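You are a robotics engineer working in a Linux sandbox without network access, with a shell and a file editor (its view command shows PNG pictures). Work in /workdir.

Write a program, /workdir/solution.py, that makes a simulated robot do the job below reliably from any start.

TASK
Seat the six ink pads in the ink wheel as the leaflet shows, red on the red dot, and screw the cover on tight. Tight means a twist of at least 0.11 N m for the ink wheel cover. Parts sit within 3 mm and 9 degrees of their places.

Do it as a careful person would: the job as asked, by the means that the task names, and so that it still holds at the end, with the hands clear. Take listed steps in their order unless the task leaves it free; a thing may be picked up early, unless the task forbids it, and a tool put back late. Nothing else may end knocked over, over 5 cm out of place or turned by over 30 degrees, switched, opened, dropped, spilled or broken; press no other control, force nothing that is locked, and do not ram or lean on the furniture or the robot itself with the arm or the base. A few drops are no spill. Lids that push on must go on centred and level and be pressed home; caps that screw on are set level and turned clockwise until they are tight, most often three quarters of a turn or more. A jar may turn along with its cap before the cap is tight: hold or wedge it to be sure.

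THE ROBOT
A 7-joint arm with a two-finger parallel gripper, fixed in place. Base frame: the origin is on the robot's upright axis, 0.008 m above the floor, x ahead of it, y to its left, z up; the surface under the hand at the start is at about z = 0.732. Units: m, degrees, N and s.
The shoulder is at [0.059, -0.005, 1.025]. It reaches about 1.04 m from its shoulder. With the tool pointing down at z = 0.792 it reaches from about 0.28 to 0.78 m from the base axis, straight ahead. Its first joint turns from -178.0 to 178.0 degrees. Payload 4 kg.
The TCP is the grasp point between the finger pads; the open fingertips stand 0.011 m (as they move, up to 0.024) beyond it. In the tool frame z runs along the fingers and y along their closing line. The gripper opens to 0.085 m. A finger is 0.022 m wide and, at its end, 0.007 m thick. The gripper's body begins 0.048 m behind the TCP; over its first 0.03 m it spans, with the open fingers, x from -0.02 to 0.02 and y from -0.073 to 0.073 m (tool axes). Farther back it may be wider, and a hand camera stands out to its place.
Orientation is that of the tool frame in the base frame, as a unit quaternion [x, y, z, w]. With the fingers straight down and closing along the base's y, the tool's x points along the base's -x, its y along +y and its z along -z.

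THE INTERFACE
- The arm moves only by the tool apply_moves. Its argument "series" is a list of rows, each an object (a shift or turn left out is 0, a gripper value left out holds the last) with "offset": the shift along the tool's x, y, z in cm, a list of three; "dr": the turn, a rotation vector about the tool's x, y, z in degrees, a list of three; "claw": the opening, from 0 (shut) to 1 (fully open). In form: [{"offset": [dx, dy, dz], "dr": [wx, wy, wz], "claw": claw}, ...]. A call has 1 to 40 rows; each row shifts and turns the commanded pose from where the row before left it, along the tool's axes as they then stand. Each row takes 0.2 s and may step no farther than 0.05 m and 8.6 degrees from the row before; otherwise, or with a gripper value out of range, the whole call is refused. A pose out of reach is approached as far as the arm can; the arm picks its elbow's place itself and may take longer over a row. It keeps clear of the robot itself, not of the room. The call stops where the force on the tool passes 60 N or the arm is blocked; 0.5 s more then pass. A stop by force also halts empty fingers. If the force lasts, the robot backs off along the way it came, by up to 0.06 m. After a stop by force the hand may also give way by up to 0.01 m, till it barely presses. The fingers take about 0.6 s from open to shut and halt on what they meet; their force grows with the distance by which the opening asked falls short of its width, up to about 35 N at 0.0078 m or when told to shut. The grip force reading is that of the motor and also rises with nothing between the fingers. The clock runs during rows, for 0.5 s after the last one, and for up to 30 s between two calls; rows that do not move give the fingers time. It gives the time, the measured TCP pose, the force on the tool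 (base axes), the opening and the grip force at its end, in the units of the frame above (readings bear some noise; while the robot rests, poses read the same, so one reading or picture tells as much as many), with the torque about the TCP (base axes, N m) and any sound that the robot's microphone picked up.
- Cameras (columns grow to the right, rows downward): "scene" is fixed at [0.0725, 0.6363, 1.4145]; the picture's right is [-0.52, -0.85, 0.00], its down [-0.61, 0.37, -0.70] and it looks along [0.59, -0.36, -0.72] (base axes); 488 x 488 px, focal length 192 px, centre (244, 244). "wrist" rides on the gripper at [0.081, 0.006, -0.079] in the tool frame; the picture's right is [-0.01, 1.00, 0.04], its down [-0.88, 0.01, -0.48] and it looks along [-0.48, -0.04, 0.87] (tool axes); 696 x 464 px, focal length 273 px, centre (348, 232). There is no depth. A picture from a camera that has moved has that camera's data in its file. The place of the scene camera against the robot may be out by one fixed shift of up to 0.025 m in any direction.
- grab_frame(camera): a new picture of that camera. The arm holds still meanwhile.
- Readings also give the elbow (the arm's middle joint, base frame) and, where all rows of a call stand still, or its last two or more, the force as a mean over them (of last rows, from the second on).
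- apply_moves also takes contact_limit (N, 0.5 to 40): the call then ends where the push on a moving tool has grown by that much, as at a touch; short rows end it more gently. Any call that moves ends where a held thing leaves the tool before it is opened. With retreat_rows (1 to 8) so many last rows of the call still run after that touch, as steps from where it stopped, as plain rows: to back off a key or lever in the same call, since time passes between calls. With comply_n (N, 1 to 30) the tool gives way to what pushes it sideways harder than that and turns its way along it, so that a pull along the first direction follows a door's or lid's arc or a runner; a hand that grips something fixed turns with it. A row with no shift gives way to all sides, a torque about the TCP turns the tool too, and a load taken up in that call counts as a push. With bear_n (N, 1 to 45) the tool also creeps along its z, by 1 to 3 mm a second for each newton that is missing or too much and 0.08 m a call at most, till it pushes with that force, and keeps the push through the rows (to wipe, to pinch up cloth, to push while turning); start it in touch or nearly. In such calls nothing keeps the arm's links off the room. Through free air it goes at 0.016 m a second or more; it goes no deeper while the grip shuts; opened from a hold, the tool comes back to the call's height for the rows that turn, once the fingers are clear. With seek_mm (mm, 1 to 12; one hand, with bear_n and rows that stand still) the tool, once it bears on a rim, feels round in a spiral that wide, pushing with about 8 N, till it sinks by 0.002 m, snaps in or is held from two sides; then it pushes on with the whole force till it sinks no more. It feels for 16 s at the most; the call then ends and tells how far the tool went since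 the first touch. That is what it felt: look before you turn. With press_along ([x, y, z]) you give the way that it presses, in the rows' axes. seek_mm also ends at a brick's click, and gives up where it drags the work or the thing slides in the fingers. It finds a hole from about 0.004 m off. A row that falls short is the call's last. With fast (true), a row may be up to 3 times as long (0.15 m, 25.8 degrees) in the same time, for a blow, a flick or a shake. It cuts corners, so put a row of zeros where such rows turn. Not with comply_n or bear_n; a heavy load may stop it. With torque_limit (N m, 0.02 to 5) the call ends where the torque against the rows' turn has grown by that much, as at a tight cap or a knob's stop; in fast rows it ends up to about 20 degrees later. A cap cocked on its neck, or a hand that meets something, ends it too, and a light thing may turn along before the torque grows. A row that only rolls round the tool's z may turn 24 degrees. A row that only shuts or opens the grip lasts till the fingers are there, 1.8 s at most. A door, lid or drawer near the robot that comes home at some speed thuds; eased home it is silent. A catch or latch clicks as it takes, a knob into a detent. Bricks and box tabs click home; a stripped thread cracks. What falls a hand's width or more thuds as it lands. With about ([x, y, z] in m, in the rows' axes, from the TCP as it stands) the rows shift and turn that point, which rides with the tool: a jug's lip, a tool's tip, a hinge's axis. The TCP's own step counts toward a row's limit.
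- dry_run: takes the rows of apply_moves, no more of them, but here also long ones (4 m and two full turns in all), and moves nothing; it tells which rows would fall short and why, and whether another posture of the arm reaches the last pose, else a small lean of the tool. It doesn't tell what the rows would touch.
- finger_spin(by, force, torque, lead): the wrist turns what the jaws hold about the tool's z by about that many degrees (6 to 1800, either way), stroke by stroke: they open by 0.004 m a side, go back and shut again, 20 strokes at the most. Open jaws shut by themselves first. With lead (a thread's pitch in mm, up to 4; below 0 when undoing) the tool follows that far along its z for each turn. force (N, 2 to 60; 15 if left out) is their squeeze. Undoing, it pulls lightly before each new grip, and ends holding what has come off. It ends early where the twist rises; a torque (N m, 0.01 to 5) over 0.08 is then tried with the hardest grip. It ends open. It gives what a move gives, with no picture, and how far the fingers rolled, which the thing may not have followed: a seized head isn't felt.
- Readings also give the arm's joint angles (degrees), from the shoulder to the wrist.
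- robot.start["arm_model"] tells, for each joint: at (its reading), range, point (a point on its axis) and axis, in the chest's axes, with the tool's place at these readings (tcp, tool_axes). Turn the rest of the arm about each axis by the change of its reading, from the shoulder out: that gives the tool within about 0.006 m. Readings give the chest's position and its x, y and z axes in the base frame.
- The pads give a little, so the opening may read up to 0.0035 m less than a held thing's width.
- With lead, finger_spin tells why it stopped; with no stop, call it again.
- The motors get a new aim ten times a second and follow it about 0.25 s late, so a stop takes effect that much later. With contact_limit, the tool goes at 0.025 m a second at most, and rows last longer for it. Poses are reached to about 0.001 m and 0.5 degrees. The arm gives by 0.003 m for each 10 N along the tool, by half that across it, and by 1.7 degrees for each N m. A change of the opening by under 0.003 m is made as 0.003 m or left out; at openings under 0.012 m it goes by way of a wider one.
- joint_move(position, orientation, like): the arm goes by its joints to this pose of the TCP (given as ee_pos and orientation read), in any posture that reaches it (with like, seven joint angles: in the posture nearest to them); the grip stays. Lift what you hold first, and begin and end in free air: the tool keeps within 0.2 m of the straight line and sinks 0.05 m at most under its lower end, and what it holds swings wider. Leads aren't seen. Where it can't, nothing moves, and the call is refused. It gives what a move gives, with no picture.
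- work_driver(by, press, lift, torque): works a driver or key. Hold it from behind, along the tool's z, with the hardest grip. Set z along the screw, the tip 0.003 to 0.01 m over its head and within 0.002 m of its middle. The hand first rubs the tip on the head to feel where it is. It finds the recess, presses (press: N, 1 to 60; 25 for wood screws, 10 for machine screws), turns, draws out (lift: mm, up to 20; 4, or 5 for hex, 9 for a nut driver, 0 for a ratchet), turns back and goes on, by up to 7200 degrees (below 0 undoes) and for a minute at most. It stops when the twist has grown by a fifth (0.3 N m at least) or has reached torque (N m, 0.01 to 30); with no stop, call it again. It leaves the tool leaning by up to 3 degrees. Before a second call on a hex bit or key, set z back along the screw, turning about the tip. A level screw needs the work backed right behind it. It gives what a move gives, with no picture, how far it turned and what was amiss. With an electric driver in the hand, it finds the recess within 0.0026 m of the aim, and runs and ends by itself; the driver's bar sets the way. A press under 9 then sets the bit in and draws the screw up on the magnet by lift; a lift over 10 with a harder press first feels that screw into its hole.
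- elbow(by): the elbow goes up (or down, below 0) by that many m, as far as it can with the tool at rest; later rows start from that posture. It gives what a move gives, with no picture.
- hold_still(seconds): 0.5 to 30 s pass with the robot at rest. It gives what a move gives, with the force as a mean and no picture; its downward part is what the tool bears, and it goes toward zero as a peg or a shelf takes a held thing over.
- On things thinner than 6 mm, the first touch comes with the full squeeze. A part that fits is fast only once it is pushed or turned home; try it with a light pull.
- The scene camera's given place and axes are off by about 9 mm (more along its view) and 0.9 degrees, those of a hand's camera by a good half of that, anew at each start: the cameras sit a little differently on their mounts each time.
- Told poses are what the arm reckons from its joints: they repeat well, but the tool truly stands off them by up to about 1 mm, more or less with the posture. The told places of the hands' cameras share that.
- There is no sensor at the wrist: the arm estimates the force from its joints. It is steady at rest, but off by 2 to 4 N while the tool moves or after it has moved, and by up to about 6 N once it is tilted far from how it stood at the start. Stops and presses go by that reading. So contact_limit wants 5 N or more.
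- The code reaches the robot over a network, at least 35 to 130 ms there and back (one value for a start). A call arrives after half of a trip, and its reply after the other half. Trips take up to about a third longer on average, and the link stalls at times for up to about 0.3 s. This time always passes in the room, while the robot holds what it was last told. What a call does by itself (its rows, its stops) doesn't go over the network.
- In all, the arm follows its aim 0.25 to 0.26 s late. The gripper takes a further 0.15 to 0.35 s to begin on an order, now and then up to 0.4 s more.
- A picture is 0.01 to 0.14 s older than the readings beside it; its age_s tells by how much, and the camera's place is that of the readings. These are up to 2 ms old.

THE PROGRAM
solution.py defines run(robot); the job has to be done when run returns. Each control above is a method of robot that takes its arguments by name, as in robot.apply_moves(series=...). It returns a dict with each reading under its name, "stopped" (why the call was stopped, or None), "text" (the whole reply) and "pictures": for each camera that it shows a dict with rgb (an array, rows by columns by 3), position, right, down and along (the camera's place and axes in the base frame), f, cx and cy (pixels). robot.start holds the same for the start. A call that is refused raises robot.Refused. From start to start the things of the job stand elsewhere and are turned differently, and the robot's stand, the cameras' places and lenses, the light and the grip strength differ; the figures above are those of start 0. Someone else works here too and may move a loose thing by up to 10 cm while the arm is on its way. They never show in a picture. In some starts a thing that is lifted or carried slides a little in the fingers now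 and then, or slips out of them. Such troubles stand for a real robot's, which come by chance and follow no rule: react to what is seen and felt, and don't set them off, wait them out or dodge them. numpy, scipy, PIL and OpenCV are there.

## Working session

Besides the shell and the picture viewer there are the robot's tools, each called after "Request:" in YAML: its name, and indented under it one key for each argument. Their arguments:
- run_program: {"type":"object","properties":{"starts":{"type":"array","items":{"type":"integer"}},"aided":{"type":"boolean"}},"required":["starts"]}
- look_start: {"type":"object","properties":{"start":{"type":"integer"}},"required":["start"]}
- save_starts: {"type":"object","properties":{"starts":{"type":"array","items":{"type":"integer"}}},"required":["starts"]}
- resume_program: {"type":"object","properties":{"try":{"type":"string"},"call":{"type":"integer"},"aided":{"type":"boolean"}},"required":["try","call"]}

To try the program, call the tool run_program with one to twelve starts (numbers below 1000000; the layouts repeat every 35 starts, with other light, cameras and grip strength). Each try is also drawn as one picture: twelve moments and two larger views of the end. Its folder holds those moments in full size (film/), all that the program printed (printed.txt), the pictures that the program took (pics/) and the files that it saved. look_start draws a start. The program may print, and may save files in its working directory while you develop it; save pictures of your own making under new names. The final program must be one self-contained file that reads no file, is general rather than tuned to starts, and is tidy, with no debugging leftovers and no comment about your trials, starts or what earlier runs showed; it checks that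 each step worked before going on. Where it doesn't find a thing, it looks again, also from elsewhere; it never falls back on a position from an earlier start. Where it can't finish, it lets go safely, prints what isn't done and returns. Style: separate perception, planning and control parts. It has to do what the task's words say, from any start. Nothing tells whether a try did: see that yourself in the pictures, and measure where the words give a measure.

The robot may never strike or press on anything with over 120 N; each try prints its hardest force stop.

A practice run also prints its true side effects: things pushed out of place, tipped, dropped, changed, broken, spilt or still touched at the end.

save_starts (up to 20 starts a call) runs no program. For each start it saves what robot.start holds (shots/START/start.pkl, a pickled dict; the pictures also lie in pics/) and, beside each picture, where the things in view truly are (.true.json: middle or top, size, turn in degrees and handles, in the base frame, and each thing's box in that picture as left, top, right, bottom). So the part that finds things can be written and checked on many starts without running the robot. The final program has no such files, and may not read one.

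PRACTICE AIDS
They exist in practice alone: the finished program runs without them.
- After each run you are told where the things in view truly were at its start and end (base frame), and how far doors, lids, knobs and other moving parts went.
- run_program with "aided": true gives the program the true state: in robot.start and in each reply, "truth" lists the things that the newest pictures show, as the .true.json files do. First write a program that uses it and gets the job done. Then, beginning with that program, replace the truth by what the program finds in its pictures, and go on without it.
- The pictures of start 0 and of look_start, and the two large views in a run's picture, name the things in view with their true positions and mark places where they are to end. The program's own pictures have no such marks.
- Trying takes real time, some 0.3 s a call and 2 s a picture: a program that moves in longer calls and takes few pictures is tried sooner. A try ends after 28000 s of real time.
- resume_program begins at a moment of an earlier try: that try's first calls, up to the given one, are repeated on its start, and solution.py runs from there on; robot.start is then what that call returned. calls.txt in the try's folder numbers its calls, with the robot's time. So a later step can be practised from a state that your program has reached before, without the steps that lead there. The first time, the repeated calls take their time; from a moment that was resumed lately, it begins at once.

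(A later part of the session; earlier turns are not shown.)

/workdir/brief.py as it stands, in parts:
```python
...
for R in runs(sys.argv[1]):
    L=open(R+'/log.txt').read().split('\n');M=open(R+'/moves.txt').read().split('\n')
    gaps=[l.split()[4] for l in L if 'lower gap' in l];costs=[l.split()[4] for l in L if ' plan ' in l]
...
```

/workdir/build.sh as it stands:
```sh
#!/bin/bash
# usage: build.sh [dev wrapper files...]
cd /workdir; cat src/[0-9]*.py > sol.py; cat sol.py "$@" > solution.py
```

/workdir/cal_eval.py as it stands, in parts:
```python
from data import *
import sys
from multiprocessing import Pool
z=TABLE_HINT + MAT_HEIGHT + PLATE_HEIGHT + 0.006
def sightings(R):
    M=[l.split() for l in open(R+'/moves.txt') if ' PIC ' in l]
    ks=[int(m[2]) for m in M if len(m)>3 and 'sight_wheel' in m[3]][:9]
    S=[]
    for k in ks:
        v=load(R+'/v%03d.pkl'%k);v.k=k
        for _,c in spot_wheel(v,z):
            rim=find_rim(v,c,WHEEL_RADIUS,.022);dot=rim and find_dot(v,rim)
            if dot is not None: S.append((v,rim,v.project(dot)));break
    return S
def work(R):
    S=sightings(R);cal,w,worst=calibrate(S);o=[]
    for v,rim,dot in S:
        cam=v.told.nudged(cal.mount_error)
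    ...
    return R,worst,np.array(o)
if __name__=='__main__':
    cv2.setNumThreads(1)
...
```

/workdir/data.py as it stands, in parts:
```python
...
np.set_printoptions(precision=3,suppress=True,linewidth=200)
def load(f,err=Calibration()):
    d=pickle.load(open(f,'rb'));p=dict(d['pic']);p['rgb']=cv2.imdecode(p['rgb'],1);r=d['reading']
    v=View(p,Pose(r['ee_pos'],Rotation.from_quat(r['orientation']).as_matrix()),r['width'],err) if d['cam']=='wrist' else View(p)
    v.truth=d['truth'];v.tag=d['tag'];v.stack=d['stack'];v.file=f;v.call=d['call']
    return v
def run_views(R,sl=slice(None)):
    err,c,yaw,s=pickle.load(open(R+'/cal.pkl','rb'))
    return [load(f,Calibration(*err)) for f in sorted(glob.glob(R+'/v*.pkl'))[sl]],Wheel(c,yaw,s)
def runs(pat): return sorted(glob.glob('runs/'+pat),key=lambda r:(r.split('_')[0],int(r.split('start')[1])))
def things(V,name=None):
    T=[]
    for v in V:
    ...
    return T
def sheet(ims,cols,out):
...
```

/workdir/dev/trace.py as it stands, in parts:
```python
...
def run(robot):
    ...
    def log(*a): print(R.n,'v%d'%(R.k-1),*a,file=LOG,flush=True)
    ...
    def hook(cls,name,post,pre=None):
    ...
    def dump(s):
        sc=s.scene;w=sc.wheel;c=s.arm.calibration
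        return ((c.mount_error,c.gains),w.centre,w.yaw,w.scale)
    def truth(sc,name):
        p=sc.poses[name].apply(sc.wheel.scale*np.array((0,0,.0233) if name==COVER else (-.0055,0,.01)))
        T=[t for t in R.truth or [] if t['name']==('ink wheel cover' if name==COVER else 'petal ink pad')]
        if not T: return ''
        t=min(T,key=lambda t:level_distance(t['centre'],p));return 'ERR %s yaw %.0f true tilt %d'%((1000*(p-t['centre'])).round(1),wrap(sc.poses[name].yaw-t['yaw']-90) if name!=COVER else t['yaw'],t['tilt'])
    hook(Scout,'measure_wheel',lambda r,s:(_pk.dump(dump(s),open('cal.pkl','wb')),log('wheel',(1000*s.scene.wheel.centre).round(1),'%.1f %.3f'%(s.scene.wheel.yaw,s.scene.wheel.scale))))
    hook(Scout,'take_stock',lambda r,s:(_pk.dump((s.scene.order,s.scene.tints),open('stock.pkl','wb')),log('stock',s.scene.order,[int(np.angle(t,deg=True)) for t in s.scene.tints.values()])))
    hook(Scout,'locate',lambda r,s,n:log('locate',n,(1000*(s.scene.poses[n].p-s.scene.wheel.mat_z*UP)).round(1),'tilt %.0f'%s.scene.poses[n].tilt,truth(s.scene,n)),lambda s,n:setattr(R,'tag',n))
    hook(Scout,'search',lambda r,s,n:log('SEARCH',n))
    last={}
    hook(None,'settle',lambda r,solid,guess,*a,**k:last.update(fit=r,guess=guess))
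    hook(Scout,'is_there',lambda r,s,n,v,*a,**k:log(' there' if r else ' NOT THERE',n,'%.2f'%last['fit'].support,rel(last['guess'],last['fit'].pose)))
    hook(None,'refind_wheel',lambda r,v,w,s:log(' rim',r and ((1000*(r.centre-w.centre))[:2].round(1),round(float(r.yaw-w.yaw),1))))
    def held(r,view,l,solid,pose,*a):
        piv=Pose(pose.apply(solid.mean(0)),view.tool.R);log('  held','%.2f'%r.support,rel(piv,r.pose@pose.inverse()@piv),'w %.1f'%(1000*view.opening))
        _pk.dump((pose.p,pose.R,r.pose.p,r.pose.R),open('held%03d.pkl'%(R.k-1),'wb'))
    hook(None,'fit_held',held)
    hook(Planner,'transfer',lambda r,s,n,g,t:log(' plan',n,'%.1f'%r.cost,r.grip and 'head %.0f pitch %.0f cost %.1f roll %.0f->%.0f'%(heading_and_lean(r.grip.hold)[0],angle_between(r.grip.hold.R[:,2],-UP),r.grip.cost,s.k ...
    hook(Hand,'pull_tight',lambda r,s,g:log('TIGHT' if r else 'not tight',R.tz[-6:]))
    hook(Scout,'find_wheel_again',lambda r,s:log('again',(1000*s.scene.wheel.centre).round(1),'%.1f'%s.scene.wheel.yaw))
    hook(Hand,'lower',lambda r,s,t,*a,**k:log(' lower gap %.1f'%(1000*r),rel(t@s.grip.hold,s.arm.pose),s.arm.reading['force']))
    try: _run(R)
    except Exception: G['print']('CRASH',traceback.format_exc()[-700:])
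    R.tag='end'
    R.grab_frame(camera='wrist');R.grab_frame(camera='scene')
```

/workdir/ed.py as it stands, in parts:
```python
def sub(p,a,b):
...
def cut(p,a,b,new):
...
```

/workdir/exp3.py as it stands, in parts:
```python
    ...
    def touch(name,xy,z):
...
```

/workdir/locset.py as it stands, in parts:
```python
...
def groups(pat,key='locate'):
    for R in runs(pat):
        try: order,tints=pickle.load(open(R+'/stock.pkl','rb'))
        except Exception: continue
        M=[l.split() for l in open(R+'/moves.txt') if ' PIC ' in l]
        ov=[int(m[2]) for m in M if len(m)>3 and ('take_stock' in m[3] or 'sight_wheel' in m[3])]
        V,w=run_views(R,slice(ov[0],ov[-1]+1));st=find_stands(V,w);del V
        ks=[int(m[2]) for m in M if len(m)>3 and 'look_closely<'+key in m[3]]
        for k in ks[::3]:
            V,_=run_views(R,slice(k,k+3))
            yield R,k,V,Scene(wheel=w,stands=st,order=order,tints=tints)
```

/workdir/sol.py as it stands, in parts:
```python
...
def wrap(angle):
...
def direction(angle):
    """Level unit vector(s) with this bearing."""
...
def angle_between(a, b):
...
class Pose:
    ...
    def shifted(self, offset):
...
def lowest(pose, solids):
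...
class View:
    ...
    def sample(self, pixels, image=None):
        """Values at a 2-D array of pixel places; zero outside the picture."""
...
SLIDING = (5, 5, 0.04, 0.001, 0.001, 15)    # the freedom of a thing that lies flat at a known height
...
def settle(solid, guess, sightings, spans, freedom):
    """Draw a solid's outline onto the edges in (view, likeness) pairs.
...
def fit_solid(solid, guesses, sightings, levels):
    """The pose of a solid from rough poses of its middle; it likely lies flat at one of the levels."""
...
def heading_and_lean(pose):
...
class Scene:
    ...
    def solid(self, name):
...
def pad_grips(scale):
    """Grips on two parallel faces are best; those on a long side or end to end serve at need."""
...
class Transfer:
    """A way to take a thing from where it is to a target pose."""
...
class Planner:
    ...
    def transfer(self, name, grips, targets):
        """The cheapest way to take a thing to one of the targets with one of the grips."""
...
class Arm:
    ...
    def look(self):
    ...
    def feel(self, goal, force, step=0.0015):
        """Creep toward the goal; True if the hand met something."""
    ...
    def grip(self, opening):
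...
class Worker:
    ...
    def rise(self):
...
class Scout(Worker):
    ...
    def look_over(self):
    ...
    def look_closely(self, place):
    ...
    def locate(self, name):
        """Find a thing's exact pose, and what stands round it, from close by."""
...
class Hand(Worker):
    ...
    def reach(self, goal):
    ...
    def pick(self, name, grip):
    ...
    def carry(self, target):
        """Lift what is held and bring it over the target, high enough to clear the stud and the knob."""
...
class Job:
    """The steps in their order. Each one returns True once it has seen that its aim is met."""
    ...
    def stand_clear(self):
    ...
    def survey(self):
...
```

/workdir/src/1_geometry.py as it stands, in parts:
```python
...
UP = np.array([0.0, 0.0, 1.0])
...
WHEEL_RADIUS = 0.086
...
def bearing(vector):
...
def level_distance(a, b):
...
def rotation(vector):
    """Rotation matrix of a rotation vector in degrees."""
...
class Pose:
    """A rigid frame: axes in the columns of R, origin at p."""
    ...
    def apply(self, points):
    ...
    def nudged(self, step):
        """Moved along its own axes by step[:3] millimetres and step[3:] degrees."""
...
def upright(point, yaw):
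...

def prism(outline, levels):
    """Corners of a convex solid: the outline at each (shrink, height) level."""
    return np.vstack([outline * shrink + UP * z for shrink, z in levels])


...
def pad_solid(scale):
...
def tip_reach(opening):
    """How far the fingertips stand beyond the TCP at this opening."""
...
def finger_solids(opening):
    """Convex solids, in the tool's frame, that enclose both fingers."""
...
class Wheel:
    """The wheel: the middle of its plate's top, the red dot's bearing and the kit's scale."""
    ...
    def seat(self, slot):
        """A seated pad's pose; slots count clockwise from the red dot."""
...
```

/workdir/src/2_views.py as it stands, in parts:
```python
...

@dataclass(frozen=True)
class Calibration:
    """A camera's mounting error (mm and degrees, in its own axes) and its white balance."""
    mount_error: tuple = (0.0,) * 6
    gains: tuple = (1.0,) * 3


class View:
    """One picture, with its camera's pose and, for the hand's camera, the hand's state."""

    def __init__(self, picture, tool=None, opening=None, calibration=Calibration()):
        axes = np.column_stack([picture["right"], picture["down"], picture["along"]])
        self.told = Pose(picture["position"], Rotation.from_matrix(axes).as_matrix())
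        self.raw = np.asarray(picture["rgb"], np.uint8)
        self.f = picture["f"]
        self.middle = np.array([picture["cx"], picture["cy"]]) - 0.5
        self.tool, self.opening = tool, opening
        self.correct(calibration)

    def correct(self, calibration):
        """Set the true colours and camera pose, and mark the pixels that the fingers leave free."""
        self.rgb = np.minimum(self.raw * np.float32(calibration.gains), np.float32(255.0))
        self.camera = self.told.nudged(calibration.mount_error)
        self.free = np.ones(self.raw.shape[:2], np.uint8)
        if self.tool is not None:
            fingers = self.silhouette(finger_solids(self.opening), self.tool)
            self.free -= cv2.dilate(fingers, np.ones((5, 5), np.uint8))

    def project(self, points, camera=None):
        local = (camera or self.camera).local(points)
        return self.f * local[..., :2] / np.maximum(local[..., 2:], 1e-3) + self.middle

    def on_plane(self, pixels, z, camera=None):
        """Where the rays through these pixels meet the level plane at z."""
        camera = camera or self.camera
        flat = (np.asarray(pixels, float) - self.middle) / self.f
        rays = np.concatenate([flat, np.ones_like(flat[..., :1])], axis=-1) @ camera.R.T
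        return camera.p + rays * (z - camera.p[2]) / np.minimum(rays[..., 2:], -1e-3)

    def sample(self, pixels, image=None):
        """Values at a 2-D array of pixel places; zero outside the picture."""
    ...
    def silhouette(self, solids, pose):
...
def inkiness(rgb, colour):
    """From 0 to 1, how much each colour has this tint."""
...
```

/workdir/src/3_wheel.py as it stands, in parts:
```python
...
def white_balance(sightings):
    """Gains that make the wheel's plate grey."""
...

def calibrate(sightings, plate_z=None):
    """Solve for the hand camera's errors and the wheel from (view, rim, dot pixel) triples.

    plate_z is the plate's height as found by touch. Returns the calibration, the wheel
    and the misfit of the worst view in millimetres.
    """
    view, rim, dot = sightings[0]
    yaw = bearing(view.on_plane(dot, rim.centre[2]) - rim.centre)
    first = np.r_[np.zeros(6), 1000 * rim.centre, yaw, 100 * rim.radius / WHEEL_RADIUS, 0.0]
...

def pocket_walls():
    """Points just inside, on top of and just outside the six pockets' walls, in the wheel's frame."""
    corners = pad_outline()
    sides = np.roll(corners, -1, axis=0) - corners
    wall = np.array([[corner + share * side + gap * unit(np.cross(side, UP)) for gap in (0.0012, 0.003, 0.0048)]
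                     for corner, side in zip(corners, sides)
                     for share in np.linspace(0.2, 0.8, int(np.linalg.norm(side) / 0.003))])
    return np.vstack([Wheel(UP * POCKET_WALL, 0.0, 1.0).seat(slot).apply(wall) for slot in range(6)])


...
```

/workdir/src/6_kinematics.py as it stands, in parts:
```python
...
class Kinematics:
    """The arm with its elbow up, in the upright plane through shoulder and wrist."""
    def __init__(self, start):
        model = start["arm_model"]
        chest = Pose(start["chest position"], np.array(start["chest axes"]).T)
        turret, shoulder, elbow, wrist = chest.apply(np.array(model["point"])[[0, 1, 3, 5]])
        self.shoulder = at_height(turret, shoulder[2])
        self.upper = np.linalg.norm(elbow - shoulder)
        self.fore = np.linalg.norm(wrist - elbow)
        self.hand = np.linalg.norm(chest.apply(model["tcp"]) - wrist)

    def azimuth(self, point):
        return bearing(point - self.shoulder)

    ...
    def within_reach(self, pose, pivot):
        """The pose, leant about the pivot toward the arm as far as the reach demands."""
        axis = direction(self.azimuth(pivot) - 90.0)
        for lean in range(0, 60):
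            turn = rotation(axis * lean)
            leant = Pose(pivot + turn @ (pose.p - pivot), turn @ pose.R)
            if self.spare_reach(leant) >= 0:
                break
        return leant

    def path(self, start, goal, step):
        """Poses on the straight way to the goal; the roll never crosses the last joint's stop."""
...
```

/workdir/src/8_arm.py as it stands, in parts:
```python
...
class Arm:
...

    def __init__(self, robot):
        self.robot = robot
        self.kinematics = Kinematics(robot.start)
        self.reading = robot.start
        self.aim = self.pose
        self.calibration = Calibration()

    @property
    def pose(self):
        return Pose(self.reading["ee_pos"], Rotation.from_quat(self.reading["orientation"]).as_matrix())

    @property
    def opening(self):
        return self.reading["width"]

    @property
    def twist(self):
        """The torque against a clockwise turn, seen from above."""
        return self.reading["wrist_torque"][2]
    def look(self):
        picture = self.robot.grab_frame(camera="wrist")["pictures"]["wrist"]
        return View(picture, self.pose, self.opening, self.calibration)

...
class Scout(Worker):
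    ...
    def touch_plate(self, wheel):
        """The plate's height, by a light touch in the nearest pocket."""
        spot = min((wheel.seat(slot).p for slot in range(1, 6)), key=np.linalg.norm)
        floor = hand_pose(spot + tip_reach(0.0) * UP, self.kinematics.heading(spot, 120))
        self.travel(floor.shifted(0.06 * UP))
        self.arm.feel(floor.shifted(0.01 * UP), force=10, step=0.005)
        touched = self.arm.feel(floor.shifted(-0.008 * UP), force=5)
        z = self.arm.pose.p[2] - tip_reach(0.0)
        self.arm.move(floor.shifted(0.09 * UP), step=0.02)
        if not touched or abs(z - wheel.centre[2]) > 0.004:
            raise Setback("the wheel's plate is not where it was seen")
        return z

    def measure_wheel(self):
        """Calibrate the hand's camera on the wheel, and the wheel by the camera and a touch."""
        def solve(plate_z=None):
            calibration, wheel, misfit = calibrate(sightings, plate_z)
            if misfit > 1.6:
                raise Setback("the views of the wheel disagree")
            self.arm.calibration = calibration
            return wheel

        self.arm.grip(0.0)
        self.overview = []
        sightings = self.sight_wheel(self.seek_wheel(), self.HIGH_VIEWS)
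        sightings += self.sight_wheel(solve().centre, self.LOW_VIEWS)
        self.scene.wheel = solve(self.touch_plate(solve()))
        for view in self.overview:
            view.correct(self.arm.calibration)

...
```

View /workdir/t.png

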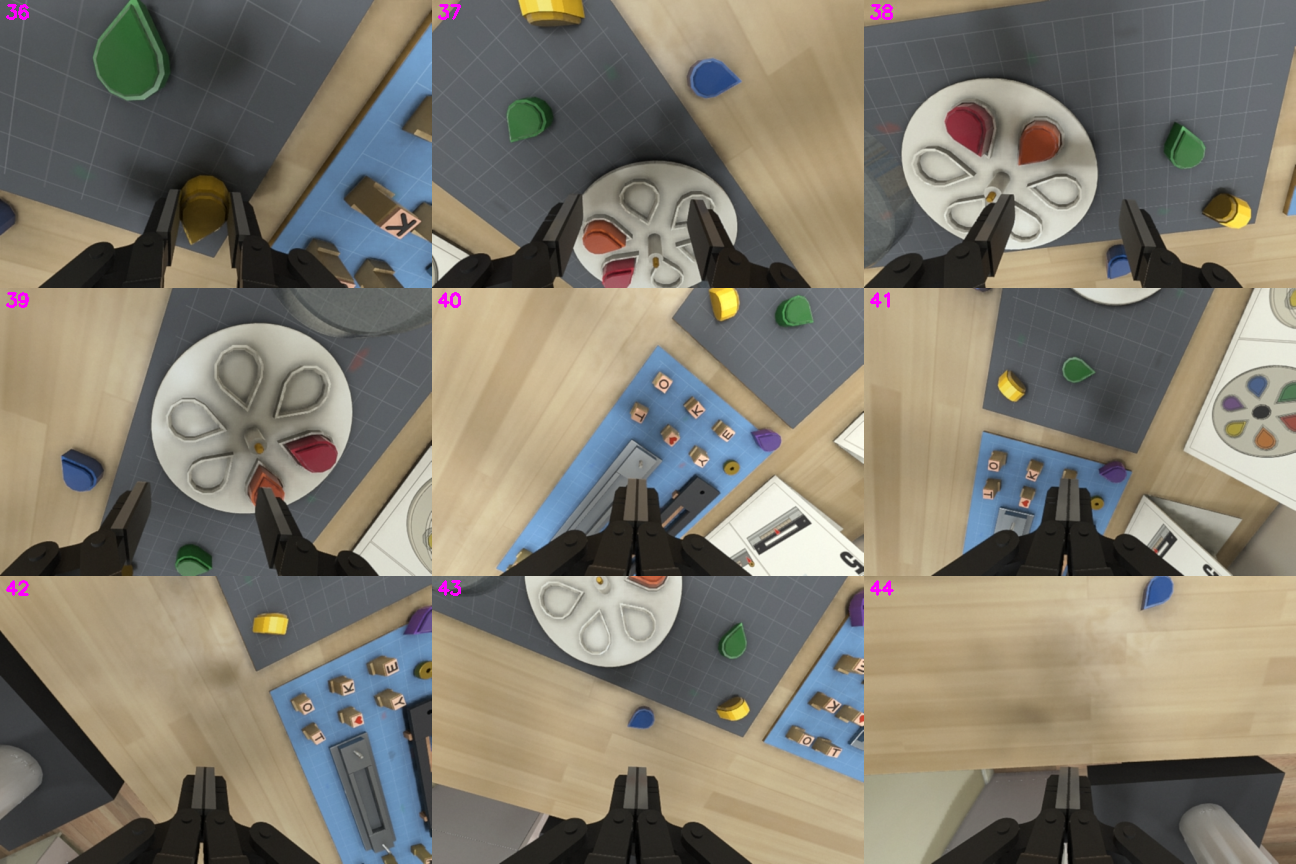

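```bash
cd /workdir && cat > t.py <<'EOF'
from ed import *
p='src/1_geometry.py'
sub(p,'''def prism(outline, levels):''','''def turn_about(point, vector):
    """The move that turns things about a point by a rotation vector."""
    turn = rotation(vector)
    return Pose(point - turn @ point, turn)


def prism(outline, levels):''')
p='src/2_views.py'
cut(p,'@dataclass(frozen=True)\nclass Calibration','    def project(','''@dataclass(frozen=True)
class Posture:
    """What the arm tells of itself: the tool's pose, the fingers' opening and each joint as (point, axis)."""
    tool: Pose
    opening: float
    joints: list


@dataclass(frozen=True)
class Calibration:
    """The errors of the hand camera's mount (mm and degrees, in its own axes), its colours and the joints' readings."""
    mount_error: tuple = (0.0,) * 6
    gains: tuple = (1.0,) * 3
    joint_errors: tuple = (0.0,) * 7

    def arm_error(self, posture):
        """The small move from where the arm tells that its hand is to where it truly is."""
        move = Pose()
        for (point, axis), error in zip(posture.joints, self.joint_errors):
            move = move @ turn_about(point, axis * error)
        return move

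    def tool(self, posture):
        return self.arm_error(posture) @ posture.tool

    def camera(self, view):
        return self.arm_error(view.posture) @ view.told.nudged(self.mount_error)


class View:
    """One picture, with its camera's pose and, for the hand's camera, the arm's posture."""

    def __init__(self, picture, posture=None, calibration=Calibration()):
        axes = np.column_stack([picture["right"], picture["down"], picture["along"]])
        self.camera = self.told = Pose(picture["position"], Rotation.from_matrix(axes).as_matrix())
        self.raw = np.asarray(picture["rgb"], np.uint8)
        self.rgb = np.float32(self.raw)
        self.f = picture["f"]
        self.middle = np.array([picture["cx"], picture["cy"]]) - 0.5
        self.posture, self.tool = posture, None
        self.free = np.ones(self.raw.shape[:2], np.uint8)
        if posture:
            self.correct(calibration)
            fingers = self.silhouette(finger_solids(posture.opening), self.tool)
            self.free -= cv2.dilate(fingers, np.ones((5, 5), np.uint8))

    def correct(self, calibration):
        """Set the true colours and the true poses of camera and tool."""
        self.rgb = np.minimum(self.raw * np.float32(calibration.gains), np.float32(255.0))
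        self.camera, self.tool = calibration.camera(self), calibration.tool(self.posture)

''')
p='src/3_wheel.py'
cut(p,'def calibrate(','def pocket_walls(','''def calibrate(sightings, touch=None):
    """Solve for the errors of camera and arm, and for the wheel, from (view, rim, dot pixel) triples.

    touch is the posture in which the shut fingers stood on the plate. Returns the calibration,
    the wheel and the misfit of the worst view in millimetres.
    """
    view, rim, dot = sightings[0]
    yaw = bearing(view.on_plane(dot, rim.centre[2]) - rim.centre)
    first = np.r_[1000 * rim.centre, yaw, 100 * rim.radius / WHEEL_RADIUS, np.zeros(14)]
    likely_errors = np.r_[0.5, [4.0] * 3, [0.5] * 3, [0.12] * 7]    # glare (pixels), mount and joints
    gains = white_balance(sightings)

    def unpack(x):
        return Calibration(tuple(x[6:12]), gains, tuple(x[12:])), Wheel(x[:3] / 1000, x[3], x[4] / 100)

    def misfits(x):
        (calibration, wheel), glare = unpack(x), x[5]
        for view, rim, dot in sightings:
            points = view.on_plane(np.vstack([dot, rim.pixels - glare * rim.outward]), wheel.centre[2],
                                   calibration.camera(view))
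            yield (1000 * (level_distance(points[1:], wheel.centre) - wheel.radius),
                   1000 * (points[0] - wheel.seat(0).p)[:2])

    def residuals(x):
        gap = x[2] - 1000 * (unpack(x)[0].tool(touch).p[2] - tip_reach(0.0)) if touch else 0.0
        parts = [np.r_[np.sign(edge) * 0.3 * np.sqrt(2 * np.hypot(1, edge / 0.3) - 2), 4 * dot]
                 for edge, dot in misfits(x)]
        return np.concatenate(parts + [x[5:] / likely_errors, [10 * gap]])

    x = least_squares(residuals, first).x
    worst = max(max(np.percentile(abs(edge), 80), np.linalg.norm(dot)) for edge, dot in misfits(x))
    return *unpack(x), worst


''')
p='src/6_kinematics.py'
sub(p,'''        turret, shoulder, elbow, wrist = chest.apply(np.array(model["point"])[[0, 1, 3, 5]])
''','''        self.model = list(zip(chest.apply(model["point"]), model["axis"] @ chest.R.T, model["at"]))
        turret, shoulder, elbow, wrist = (self.model[k][0] for k in (0, 1, 3, 5))
''')
sub(p,'''    def azimuth(self, point):''','''    def axes(self, angles):
        """Each joint as (point, axis) at these readings."""
        move, joints = Pose(), []
        for (point, axis, at), angle in zip(self.model, angles):
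            joints.append((move.apply(point), move.R @ axis))
            move = move @ turn_about(point, axis * (angle - at))
        return joints

    def azimuth(self, point):''')
sub(p,'''            turn = rotation(axis * lean)
            leant = Pose(pivot + turn @ (pose.p - pivot), turn @ pose.R)
''','''            leant = turn_about(pivot, axis * lean) @ pose
''')
p='src/8_arm.py'
cut(p,'''        self.aim = self.pose
        self.calibration = Calibration()''','''    @property
    def opening''','''        self.calibration = Calibration()
        self.aim = self.pose

    @property
    def posture(self):
        tool = Pose(self.reading["ee_pos"], Rotation.from_quat(self.reading["orientation"]).as_matrix())
        return Posture(tool, self.opening, self.kinematics.axes(self.reading["joint angles"]))

    @property
    def pose(self):
        return self.calibration.tool(self.posture)

''')
sub(p,'View(picture, self.pose, self.opening, self.calibration)','View(picture, self.posture, self.calibration)')
sub(p,'''"""The plate's height, by a light touch in the nearest pocket."""''','''"""The arm's posture at a light touch of the plate in the nearest pocket."""''')
sub(p,'''        z = self.arm.pose.p[2] - tip_reach(0.0)
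''','''        posture, z = self.arm.posture, self.arm.pose.p[2] - tip_reach(0.0)
''')
sub(p,'''was seen")
        return z
''','''was seen")
        return posture
''')
sub(p,'''"""Calibrate the hand's camera on the wheel, and the wheel by the camera and a touch."""
        def solve(plate_z=None):
            calibration, wheel, misfit = calibrate(sightings, plate_z)''','''"""Calibrate the arm and its camera on the wheel, and the wheel by the camera and a touch."""
        def solve(touch=None):
            calibration, wheel, misfit = calibrate(sightings, touch)''')
p='dev/trace.py'
sub(p,'(c.mount_error,c.gains)','(c.mount_error,c.gains,c.joint_errors)')
sub(p,"lambda r,s,g:log('TIGHT'","lambda r,s:log('TIGHT'")
sub(p,"1000*view.opening","1000*view.posture.opening")
sub(p,"    hook(Scout,'take_stock'","    hook(None,'calibrate',lambda r,*a:log('cal %.2f'%r[2],np.round(r[0].joint_errors,2),(1000*r[1].centre).round(1)))\n    hook(Scout,'take_stock'")
p='data.py'
sub(p,"def load(f,","_START=pickle.load(open(sorted(glob.glob('shots/*/start.pkl'))[0],'rb'))\ndef posture(r): return Posture(Pose(r['ee_pos'],Rotation.from_quat(r['orientation']).as_matrix()),r['width'],Kinematics(dict(r,arm_model=_START['arm_model'])).axes(r['joint angles']))\ndef load(f,")
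sub(p,"View(p,Pose(r['ee_pos'],Rotation.from_quat(r['orientation']).as_matrix()),r['width'],err)","View(p,posture(r),err)")
EOF
python3 t.py && ./build.sh dev/rec.py dev/trace.py && cat > t1.py <<'EOF'
# compare close-up consistency: old calibration vs with joint errors
from cal_eval import *
import time
def work(R):
    S=sightings(R);t=time.time();cal,w,worst=calibrate(S);dt=time.time()-t
    err,c,yaw,s=pickle.load(open(R+'/cal.pkl','rb'));w0=Wheel(c,yaw,s)
    order,tints=pickle.load(open(R+'/stock.pkl','rb'));o=[]
    for l in open(R+'/log.txt'):
        a=l.replace('[',' ').replace(']',' ').split()
        if len(a)>3 and a[2]=='locate' and a[3]!='cover':
            k=int(a[1][1:]);p=np.array(a[4:7],float)/1000+w0.mat_z*UP+.009*UP;row=[]
            for C,W in((Calibration(*err),w0),(cal,w)):
                V=[load(R+'/v%03d.pkl'%j,C) for j in(k-2,k-1,k)];sg=[(v,inkiness(v.rgb,tints[a[3]])) for v in V]
                f=fit_solid(pad_solid(W.scale),[upright(p,y) for y in range(0,360,30)],sg,W.levels)
                g=settle(pad_solid(W.scale),f.pose,sg,(2,1,1),(5,5,5,.01,.01,5))
                P=[settle(pad_solid(W.scale),g.pose,[x],(2,1,1),SLIDING).pose.p for x in sg]
                row+=[f.support,1000*np.linalg.norm(np.std(P,0)),1000*min(g.pose.p[2]-np.array(W.levels),key=abs) if f.pose.tilt<.1 else np.nan]
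            o.append(row)
    return R,worst,dt,np.array(cal.joint_errors),1000*(w.centre-c),np.array(o)
cv2.setNumThreads(1)
O=Pool(2).map(work,[R for R in runs('01[69]*') if os.path.exists(R+'/stock.pkl')],1)
np.set_printoptions(precision=2)
for R,worst,dt,j,d,o in O: print(R[5:],round(worst,2),round(dt,1),j,d.round(1),np.nanmean(o,0))
o=np.vstack([x[-1] for x in O]);print(np.nanmean(o,0),np.nanstd(o,0),np.nanmax(o,0))
EOF
time python3 t1.py
```

```text
016_start1 0.47 1.5 [-0.    0.01 -0.01  0.07  0.01  0.01 -0.02] [-0.9 -0.2 -0.6] [0.84 0.24 0.17 0.84 0.25 0.38]
016_start10 0.34 1.6 [ 0.   -0.    0.01 -0.    0.04  0.   -0.02] [ 0.2 -0.4 -0.4] [0.92 0.23 0.16 0.92 0.19 0.26]
016_start17 0.41 0.6 [-0.    0.02 -0.02 -0.03 -0.02  0.02  0.01] [ 0.4  0.3 -0.4] [ 0.89  0.25 -0.18  0.88  0.27 -0.09]
016_start18 0.48 0.5 [-0.   -0.02  0.01  0.03  0.   -0.02 -0.01] [-0.  -0.1 -0.7] [0.88 0.19 0.27 0.88 0.2  0.43]
016_start19 0.3 0.6 [-0.    0.06  0.01 -0.06 -0.05  0.07 -0.01] [-0.4  0.   0.3] [0.88 0.17 0.02 0.88 0.18 0.13]
016_start21 0.39 0.4 [ 0.   -0.01 -0.03  0.03  0.01 -0.03  0.  ] [ 0.2  0.1 -0.6] [ 0.9   0.22 -0.33  0.9   0.22 -0.21]
016_start22 0.41 0.8 [-0.    0.15  0.02 -0.07  0.02  0.01  0.02] [ 0.  -0.5 -1.7] [ 0.84  0.18 -0.37  0.84  0.21 -0.28]
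016_start23 0.37 0.7 [-0.   -0.03  0.02 -0.03  0.08  0.06  0.02] [ 0.3 -0.8  0.3] [0.88 0.33 0.21 0.88 0.38 0.32]
016_start24 0.41 0.6 [ 0.    0.08  0.01 -0.02 -0.01  0.02  0.01] [-0.4 -0.1 -0.7] [0.94 0.19 0.05 0.94 0.19 0.06]
016_start25 0.33 0.5 [0.   0.04 0.03 0.05 0.09 0.05 0.02] [-1.4  0.6 -0.2] [0.87 0.22 0.07 0.87 0.24 0.34]
016_start26 0.37 0.5 [ 0.    0.05  0.02  0.    0.02  0.07 -0.03] [-0.7  0.6 -0.8] [0.91 0.23 0.43 0.91 0.24 0.69]
016_start27 0.34 0.3 [-0.    0.13  0.03 -0.03  0.    0.08 -0.01] [-0.8 -0.7 -1. ] [ 0.92  0.19 -0.31  0.92  0.17  0.07]
019_start35 0.35 0.6 [-0.    0.03 -0.06  0.07 -0.    0.08  0.  ] [-1.8  0.1 -0.3] [ 0.86  0.31 -0.51  0.87  0.2  -0.3 ]
019_start36 0.36 0.5 [-0.    0.03 -0.    0.    0.01  0.08 -0.  ] [-0.8 -0.4  0.2] [0.9  0.16 0.   0.89 0.18 0.09]
019_start38 0.39 0.5 [ 0.   -0.    0.06 -0.01  0.   -0.02 -0.02] [ 0.5 -0.5 -0.3] [0.91 0.2  0.4  0.92 0.2  0.57]
019_start39 0.35 0.7 [-0.    0.05 -0.08  0.01  0.01 -0.11 -0.01] [ 0.1  1.  -0.9] [0.9  0.23 0.61 0.89 0.26 0.51]
019_start40 0.45 0.3 [-0.   -0.01  0.03 -0.02 -0.01 -0.03 -0.02] [ 0.5 -0.2 -1. ] [0.86 0.28 0.03 0.86 0.3  0.04]
019_start41 0.34 0.5 [-0.    0.06  0.05  0.03  0.08  0.02 -0.  ] [-0.2 -1.5 -0.7] [0.89 0.26 0.07 0.9  0.22 0.34]
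019_start42 0.35 0.3 [ 0.   -0.05 -0.24 -0.08  0.03  0.15  0.02] [-0.4  2.8  0.6] [ 0.89  0.35 -0.07  0.9   0.28  0.15]
019_start52 0.33 0.4 [-0.    0.09 -0.01 -0.03  0.05  0.12  0.  ] [-0.8  1.  -0.7] [ 0.87  0.24 -0.18  0.87  0.25  0.15]
019_start65 0.48 0.7 [-0.   -0.07  0.06  0.06  0.02 -0.04 -0.03] [ 0.3 -0.7 -0.4] [ 0.89  0.22 -0.16  0.89  0.2   0.16]
019_start68 0.45 0.3 [-0.    0.    0.01 -0.03 -0.   -0.01 -0.01] [ 0.3  0.  -0.5] [0.88 0.19 0.21 0.88 0.19 0.24]
019_start69 0.38 0.2 [-0.    0.07 -0.01  0.   -0.01 -0.06  0.01] [ 0.   0.1 -1.6] [ 0.85  0.27 -0.    0.85  0.27  0.12]
[ 0.88  0.24 -0.02  0.88  0.23  0.14] [0.06 0.11 0.44 0.06 0.11 0.43] [0.97 0.66 0.87 0.97 0.67 1.06]
real	1m13.415s
user	2m20.920s
sys	0m1.115s
```

```bash
cd /workdir && cat > dev/tumble.py <<'EOF'
def _tumble(job,ink,angle,height,places=None):
    sc,h,pl=job.scene,job.hand,job.planner
    job.scout.locate(ink)
    src=sc.poses[ink];solid=sc.solid(ink);best=Transfer()
    for head in (15,-15,165,-165,35,-35,145,-145):
        grips=[g for g in pad_grips(sc.wheel.scale) if abs(wrap(heading_and_lean(g.hold)[0]-head))<1 and abs(g.reach.R[2,1])<.01 and angle_between(g.hold.R[:,2],-UP)>24]
        T=[]
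        for sg in (1,-1):
            for yaw in range(0,360,30):
                t=Pose(src.p,rotation(UP*yaw)@rotation(sg*angle*direction(head+90)))
                T.append(t.shifted(UP*(max(src.p[2],sc.wheel.mat_z)+height-lowest(t,[solid]))))
        tr=pl.transfer(ink,grips,T)
        if tr.cost<best.cost: best=tr
    if best.cost>9: print('no tumble',ink,round(best.cost,1));return None
    h.pick(ink,best.grip);h.carry(best.target)
    job.arm.feel(best.target@h.grip.hold,force=10,step=.004)
    job.arm.grip(.05);sc.held=None;h.rise()
    sc.poses[ink]=src
    return src.p
EOF
cat > dev/collect2.py <<'EOF'
def run(robot):
    job=Job(robot);job.survey();sc=job.scene
    for i,ink in enumerate(sc.order):
        try: p=_tumble(job,ink,*[(90,.004),(100,.015),(115,.035)][i%3])
        except Setback as e: print(e);job.stand_clear();continue
        if p is None: continue
        job.arm.look()
        t=min([t for t in robot.truth if t['name']=='petal ink pad'],key=lambda t:level_distance(t['centre'],p))
        robot.tag=('tumbled',ink)
        job.scout.look_closely(np.array(t['centre']))
        t=min([t for t in robot.truth if t['name']=='petal ink pad'],key=lambda t:level_distance(t['centre'],p))
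        print(ink,t['tilt'],end='; ')
    robot.tag='over';job.scout.look_over();job.scout.look_over()
EOF
./build.sh dev/rec.py dev/tumble.py dev/collect2.py dev/trace.py && python3 -c "import solution"
```

```text
(no output)
```

Request:
run_program:
  starts: [37,38,42,43,44,45]
  aided: true

```text
start 37: the program ran to its end; ended at 328 s after 178 calls; force stops 0; side effects: none; picture: runs/020_start37/film.png
truly, at the start (base frame, m): ink wheel base middle [0.658, 0.098, 0.766], turned -90.0 degrees; petal ink pad middle [0.619, -0.188, 0.752], turned -175.0 degrees; petal ink pad middle [0.804, -0.224, 0.748], turned 166.0 degrees; petal ink pad middle [0.471, 0.108, 0.748], turned -78.0 degrees; petal ink pad middle [0.424, -0.067, 0.748], turned 103.0 degrees; petal ink pad middle [0.668, -0.146, 0.755], turned 3.0 degrees; petal ink pad middle [0.602, -0.031, 0.755], turned 153.0 degrees; ink wheel cover middle [0.685, 0.332, 0.767], turned 131.0 degrees; project board middle [0.656, 0.097, 0.742], turned -97.0 degrees; ink wheel leaflet middle [0.919, 0.104, 0.867], turned -102.0 degrees; letter o block middle [0.528, -0.225, 0.761], turned -93.0 degrees
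truly, at the end (base frame, m): ink wheel base middle [0.658, 0.098, 0.766], turned -90.0 degrees; petal ink pad middle [0.62, -0.191, 0.75], turned 179.0 degrees; petal ink pad middle [0.805, -0.224, 0.748], turned 166.0 degrees; petal ink pad middle [0.471, 0.108, 0.748], turned -78.0 degrees; petal ink pad middle [0.469, -0.038, 0.75], turned -119.0 degrees; petal ink pad middle [0.784, -0.209, 0.75], turned 73.0 degrees; petal ink pad middle [0.602, -0.031, 0.755], turned 153.0 degrees; ink wheel cover middle [0.685, 0.332, 0.767], turned 131.0 degrees; letter o block middle [0.528, -0.225, 0.761], turned -93.0 degrees; letter t block middle [0.522, -0.276, 0.761], turned -88.0 degrees; letter k block middle [0.584, -0.232, 0.761], turned -104.0 degrees; heart block middle [0.578, -0.283, 0.761], turned -100.0 degrees; letter e block middle [0.64, -0.238, 0.761], turned -95.0 degrees; letter y block middle [0.634, -0.29, 0.761], turned -91.0 degrees; project board middle [0.656, 0.097, 0.742], turned -97.0 degrees; thumb nut middle [0.694, -0.282, 0.751], turned 83.0 degrees
red 90; no tumble orange inf
no tumble yellow inf
blue 90; purple 90; no tumble green inf

start 38: the program ran to its end; ended at 271 s after 156 calls; force stops 0; side effects: none; picture: runs/020_start38/film.png
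truly, at the start (base frame, m): ink wheel base middle [0.594, 0.22, 0.764], turned -83.0 degrees; petal ink pad middle [0.602, -0.029, 0.751], turned -26.0 degrees; petal ink pad middle [0.65, 0.003, 0.751], turned 43.0 degrees; petal ink pad middle [0.524, -0.019, 0.751], turned -86.0 degrees; petal ink pad middle [0.696, -0.093, 0.751], turned -77.0 degrees; petal ink pad middle [0.449, 0.12, 0.744], turned -133.0 degrees; petal ink pad middle [0.599, 0.045, 0.751], turned 101.0 degrees; ink wheel cover middle [0.607, 0.412, 0.765], turned -156.0 degrees; project board middle [0.61, 0.213, 0.737], turned -92.0 degrees
truly, at the end (base frame, m): ink wheel base middle [0.594, 0.22, 0.764], turned -83.0 degrees; petal ink pad middle [0.591, -0.034, 0.753], turned -2.0 degrees; petal ink pad middle [0.55, 0.008, 0.753], turned 2.0 degrees; petal ink pad middle [0.524, -0.019, 0.751], turned -86.0 degrees; petal ink pad middle [0.696, -0.093, 0.751], turned -77.0 degrees; petal ink pad middle [0.449, 0.12, 0.744], turned -133.0 degrees; petal ink pad middle [0.598, 0.046, 0.751], turned 100.0 degrees; ink wheel cover middle [0.607, 0.412, 0.765], turned -156.0 degrees; letter o block middle [0.516, -0.118, 0.756], turned -87.0 degrees; letter t block middle [0.514, -0.171, 0.756], turned -82.0 degrees; letter k block middle [0.573, -0.119, 0.756], turned -98.0 degrees; heart block middle [0.572, -0.172, 0.756], turned -94.0 degrees; letter e block middle [0.631, -0.12, 0.756], turned -89.0 degrees; letter y block middle [0.63, -0.173, 0.756], turned -85.0 degrees; project board middle [0.61, 0.213, 0.737], turned -92.0 degrees; thumb nut middle [0.691, -0.16, 0.746], turned 89.0 degrees
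red 90; orange 0; no tumble yellow inf
no tumble purple 10.9
no tumble blue inf
no tumble green inf

start 42: the program ran to its end; ended at 293 s after 157 calls; force stops 0; side effects: none; picture: runs/020_start42/film.png
truly, at the start (base frame, m): ink wheel base middle [0.689, -0.037, 0.774], turned -83.0 degrees; petal ink pad middle [0.743, -0.193, 0.762], turned -34.0 degrees; petal ink pad middle [0.683, -0.231, 0.762], turned 144.0 degrees; petal ink pad middle [0.563, -0.221, 0.762], turned 126.0 degrees; petal ink pad middle [0.501, -0.044, 0.755], turned -51.0 degrees; petal ink pad middle [0.699, -0.273, 0.762], turned -120.0 degrees; petal ink pad middle [0.649, -0.177, 0.762], turned -19.0 degrees; ink wheel cover middle [0.676, 0.185, 0.775], turned -122.0 degrees; letter o block middle [0.594, -0.35, 0.767], turned -82.0 degrees; letter t block middle [0.598, -0.404, 0.767], turned -77.0 degrees; letter k block middle [0.653, -0.345, 0.767], turned -93.0 degrees; heart block middle [0.657, -0.4, 0.767], turned -89.0 degrees; letter e block middle [0.713, -0.341, 0.767], turned -84.0 degrees; letter y block middle [0.717, -0.395, 0.767], turned -80.0 degrees; type holder middle [0.661, -0.585, 0.769], turned -86.0 degrees; thumb nut middle [0.778, -0.376, 0.757], turned 94.0 degrees
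truly, at the end (base frame, m): ink wheel base middle [0.689, -0.037, 0.774], turned -83.0 degrees; petal ink pad middle [0.739, -0.18, 0.772], turned 45.0 degrees; petal ink pad middle [0.683, -0.231, 0.762], turned 144.0 degrees; petal ink pad middle [0.563, -0.221, 0.762], turned 126.0 degrees; petal ink pad middle [0.493, -0.099, 0.755], turned -179.0 degrees; petal ink pad middle [0.699, -0.273, 0.762], turned -120.0 degrees; petal ink pad middle [0.649, -0.177, 0.762], turned -19.0 degrees; ink wheel cover middle [0.676, 0.185, 0.775], turned -122.0 degrees; letter o block middle [0.594, -0.35, 0.767], turned -82.0 degrees; letter k block middle [0.653, -0.345, 0.767], turned -93.0 degrees; letter t block middle [0.598, -0.404, 0.767], turned -77.0 degrees; project board middle [0.664, -0.013, 0.748], turned -87.0 degrees; heart block middle [0.657, -0.4, 0.767], turned -89.0 degrees; letter e block middle [0.713, -0.341, 0.767], turned -84.0 degrees; letter y block middle [0.717, -0.395, 0.767], turned -80.0 degrees
red 90; no tumble orange 9.8
no tumble yellow inf
blue 180; no tumble green 11.9
no tumble purple inf

start 43: the program ran to its end; ended at 365 s after 198 calls; force stops 0; side effects: none; picture: runs/020_start43/film.png
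truly, at the start (base frame, m): ink wheel base middle [0.678, 0.222, 0.771], turned -93.0 degrees; petal ink pad middle [0.802, 0.092, 0.752], turned 164.0 degrees; petal ink pad middle [0.721, -0.115, 0.759], turned 118.0 degrees; petal ink pad middle [0.499, 0.036, 0.754], turned -143.0 degrees; petal ink pad middle [0.654, 0.025, 0.759], turned 126.0 degrees; petal ink pad middle [0.751, -0.037, 0.759], turned -148.0 degrees; petal ink pad middle [0.589, -0.033, 0.759], turned 139.0 degrees; ink wheel cover middle [0.746, 0.397, 0.772], turned -94.0 degrees; letter o block middle [0.536, -0.127, 0.764], turned -89.0 degrees; letter k block middle [0.594, -0.131, 0.764], turned -100.0 degrees; letter t block middle [0.532, -0.181, 0.764], turned -84.0 degrees; heart block middle [0.591, -0.184, 0.764], turned -96.0 degrees; letter e block middle [0.652, -0.134, 0.764], turned -91.0 degrees; letter y block middle [0.649, -0.188, 0.764], turned -87.0 degrees; project board middle [0.665, 0.206, 0.745], turned -97.0 degrees; thumb nut middle [0.711, -0.177, 0.754], turned 87.0 degrees
truly, at the end (base frame, m): ink wheel base middle [0.678, 0.222, 0.771], turned -93.0 degrees; petal ink pad middle [0.775, 0.071, 0.759], turned -107.0 degrees; petal ink pad middle [0.705, -0.108, 0.762], turned 179.0 degrees; petal ink pad middle [0.487, 0.048, 0.752], turned 51.0 degrees; petal ink pad middle [0.653, 0.008, 0.76], turned -31.0 degrees; petal ink pad middle [0.751, -0.037, 0.759], turned -148.0 degrees; petal ink pad middle [0.589, -0.033, 0.759], turned 139.0 degrees; ink wheel cover middle [0.746, 0.397, 0.772], turned -94.0 degrees; letter o block middle [0.536, -0.127, 0.764], turned -89.0 degrees; letter k block middle [0.594, -0.131, 0.764], turned -100.0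 degrees; letter t block middle [0.532, -0.181, 0.764], turned -84.0 degrees; heart block middle [0.591, -0.184, 0.764], turned -96.0 degrees; letter e block middle [0.652, -0.134, 0.764], turned -91.0 degrees; letter y block middle [0.649, -0.188, 0.764], turned -87.0 degrees; thumb nut middle [0.711, -0.177, 0.754], turned 87.0 degrees; project board middle [0.665, 0.206, 0.745], turned -97.0 degrees
red 180; orange 90; yellow 0; purple 90; no tumble green inf
no tumble blue inf

start 44: the program ran to its end; ended at 380 s after 200 calls; force stops 0; side effects: none; picture: runs/020_start44/film.png
truly, at the start (base frame, m): ink wheel base middle [0.575, 0.31, 0.768], turned -107.0 degrees; petal ink pad middle [0.688, -0.019, 0.755], turned -82.0 degrees; petal ink pad middle [0.718, 0.158, 0.752], turned -132.0 degrees; petal ink pad middle [0.496, 0.021, 0.752], turned 68.0 degrees; petal ink pad middle [0.561, 0.188, 0.755], turned -50.0 degrees; petal ink pad middle [0.724, 0.277, 0.751], turned 25.0 degrees; petal ink pad middle [0.456, 0.207, 0.755], turned -89.0 degrees; ink wheel cover middle [0.584, 0.568, 0.769], turned 65.0 degrees; letter t block middle [0.491, -0.077, 0.76], turned -81.0 degrees; heart block middle [0.549, -0.077, 0.76], turned -93.0 degrees; letter o block middle [0.491, -0.024, 0.76], turned -86.0 degrees; letter k block middle [0.549, -0.025, 0.76], turned -97.0 degrees; letter y block middle [0.606, -0.077, 0.76], turned -84.0 degrees; letter e block middle [0.606, -0.025, 0.76], turned -88.0 degrees; thumb nut middle [0.666, -0.063, 0.75], turned 90.0 degrees; type holder middle [0.539, -0.253, 0.761], turned -90.0 degrees
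truly, at the end (base frame, m): ink wheel base middle [0.575, 0.31, 0.768], turned -107.0 degrees; petal ink pad middle [0.667, 0.043, 0.752], turned 56.0 degrees; petal ink pad middle [0.729, 0.19, 0.748], turned 177.0 degrees; petal ink pad middle [0.497, 0.02, 0.752], turned 62.0 degrees; petal ink pad middle [0.58, 0.18, 0.757], turned 4.0 degrees; petal ink pad middle [0.76, 0.303, 0.748], turned -136.0 degrees; petal ink pad middle [0.456, 0.207, 0.755], turned -89.0 degrees; ink wheel cover middle [0.584, 0.568, 0.769], turned 65.0 degrees; letter o block middle [0.491, -0.024, 0.76], turned -86.0 degrees; letter k block middle [0.549, -0.025, 0.76], turned -97.0 degrees; letter t block middle [0.491, -0.077, 0.76], turned -81.0 degrees; heart block middle [0.549, -0.077, 0.76], turned -93.0 degrees; letter e block middle [0.606, -0.025, 0.76], turned -88.0 degrees; letter y block middle [0.606, -0.077, 0.76], turned -84.0 degrees; thumb nut middle [0.666, -0.063, 0.75], turned 90.0 degrees; project board middle [0.588, 0.332, 0.741], turned -93.0 degrees
red 90; orange 0; no tumble yellow inf
green 90; purple 0; no tumble blue inf

start 45: the program ran to its end; ended at 277 s after 154 calls; force stops 0; side effects: none; picture: runs/020_start45/film.png
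truly, at the start (base frame, m): ink wheel base middle [0.616, 0.317, 0.766], turned -81.0 degrees; petal ink pad middle [0.717, 0.267, 0.754], turned -173.0 degrees; petal ink pad middle [0.679, 0.091, 0.754], turned -54.0 degrees; petal ink pad middle [0.611, 0.153, 0.754], turned -13.0 degrees; petal ink pad middle [0.667, -0.004, 0.754], turned -138.0 degrees; petal ink pad middle [0.416, 0.174, 0.747], turned 155.0 degrees; petal ink pad middle [0.483, 0.145, 0.754], turned -136.0 degrees; ink wheel cover middle [0.628, 0.554, 0.767], turned 129.0 degrees; heart block middle [0.555, -0.06, 0.76], turned -95.0 degrees; letter k block middle [0.556, -0.006, 0.76], turned -99.0 degrees; letter t block middle [0.495, -0.058, 0.76], turned -83.0 degrees; letter o block middle [0.497, -0.004, 0.76], turned -88.0 degrees; letter y block middle [0.614, -0.062, 0.76], turned -86.0 degrees; letter e block middle [0.616, -0.008, 0.76], turned -90.0 degrees; thumb nut middle [0.677, -0.049, 0.751], turned 88.0 degrees; type holder middle [0.539, -0.243, 0.762], turned -92.0 degrees
truly, at the end (base frame, m): ink wheel base middle [0.616, 0.317, 0.766], turned -81.0 degrees; petal ink pad middle [0.712, 0.255, 0.756], turned -12.0 degrees; petal ink pad middle [0.679, 0.091, 0.754], turned -54.0 degrees; petal ink pad middle [0.611, 0.153, 0.754], turned -13.0 degrees; petal ink pad middle [0.669, 0.001, 0.764], turned 15.0 degrees; petal ink pad middle [0.416, 0.174, 0.747], turned 155.0 degrees; petal ink pad middle [0.483, 0.145, 0.754], turned -136.0 degrees; ink wheel cover middle [0.628, 0.554, 0.767], turned 129.0 degrees; letter o block middle [0.497, -0.004, 0.76], turned -88.0 degrees; letter k block middle [0.556, -0.006, 0.76], turned -99.0 degrees; letter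 t block middle [0.495, -0.058, 0.76], turned -83.0 degrees; heart block middle [0.555, -0.06, 0.76], turned -95.0 degrees; letter e block middle [0.616, -0.008, 0.76], turned -90.0 degrees; letter y block middle [0.614, -0.062, 0.76], turned -86.0 degrees; thumb nut middle [0.677, -0.049, 0.751], turned 88.0 degrees; type holder middle [0.539, -0.243, 0.762], turned -92.0 degrees
red 90; no tumble orange inf
no tumble yellow inf
purple 90; no tumble blue inf
no tumble green inf
```

```bash
cd /workdir && cat > tumbled.py <<'EOF'
from data import *
def cases(pat='020*'):
    for R in runs(pat):
        V,w=run_views(R);order,tints=pickle.load(open(R+'/stock.pkl','rb'))
        for ink in order:
            vs=[v for v in V if v.tag==('tumbled',ink)][:3]
            if not vs: continue
            T=things(vs,'petal ink pad')
            t=max(T,key=lambda t:sum(v.sample(v.project(np.array([[t['centre']]])),inkiness(v.rgb,tints[ink]))[0,0] for v in vs))
            yield R,ink,vs,w,tints,t
if __name__=='__main__':
    ims=[]
    for R,ink,vs,w,tints,t in cases():
        print(R,ink,t)
        for v in vs:
            c=v.project(t['centre']);im=cv2.resize(cv2.getRectSubPix(v.raw,(110,110),tuple(map(float,c))),None,fx=1.6,fy=1.6);cv2.putText(im,R[-2:]+' %d'%t['tilt'],(2,14),0,.5,(255,0,255),1);ims.append(im)
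    sheet(ims,9,'t.png')
EOF
python3 tumbled.py | cut -c1-190 | head -4
```

```text
runs/020_start37 red {'name': 'petal ink pad', 'centre': [0.62, -0.191, 0.75], 'size': [0.028, 0.038, 0.019], 'yaw': 179.0, 'tilt': 90, 'foot_top_z': [0.728, 0.772]}
runs/020_start37 blue {'name': 'petal ink pad', 'centre': [0.469, -0.038, 0.75], 'size': [0.028, 0.038, 0.019], 'yaw': -119.0, 'tilt': 90, 'foot_top_z': [0.728, 0.772]}
runs/020_start37 purple {'name': 'petal ink pad', 'centre': [0.805, -0.224, 0.748], 'size': [0.028, 0.038, 0.019], 'yaw': 166.0, 'tilt': 0, 'foot_top_z': [0.739, 0.758]}
runs/020_start38 red {'name': 'petal ink pad', 'centre': [0.591, -0.034, 0.753], 'size': [0.032, 0.044, 0.021], 'yaw': -2.0, 'tilt': 90, 'foot_top_z': [0.727, 0.779]}
```

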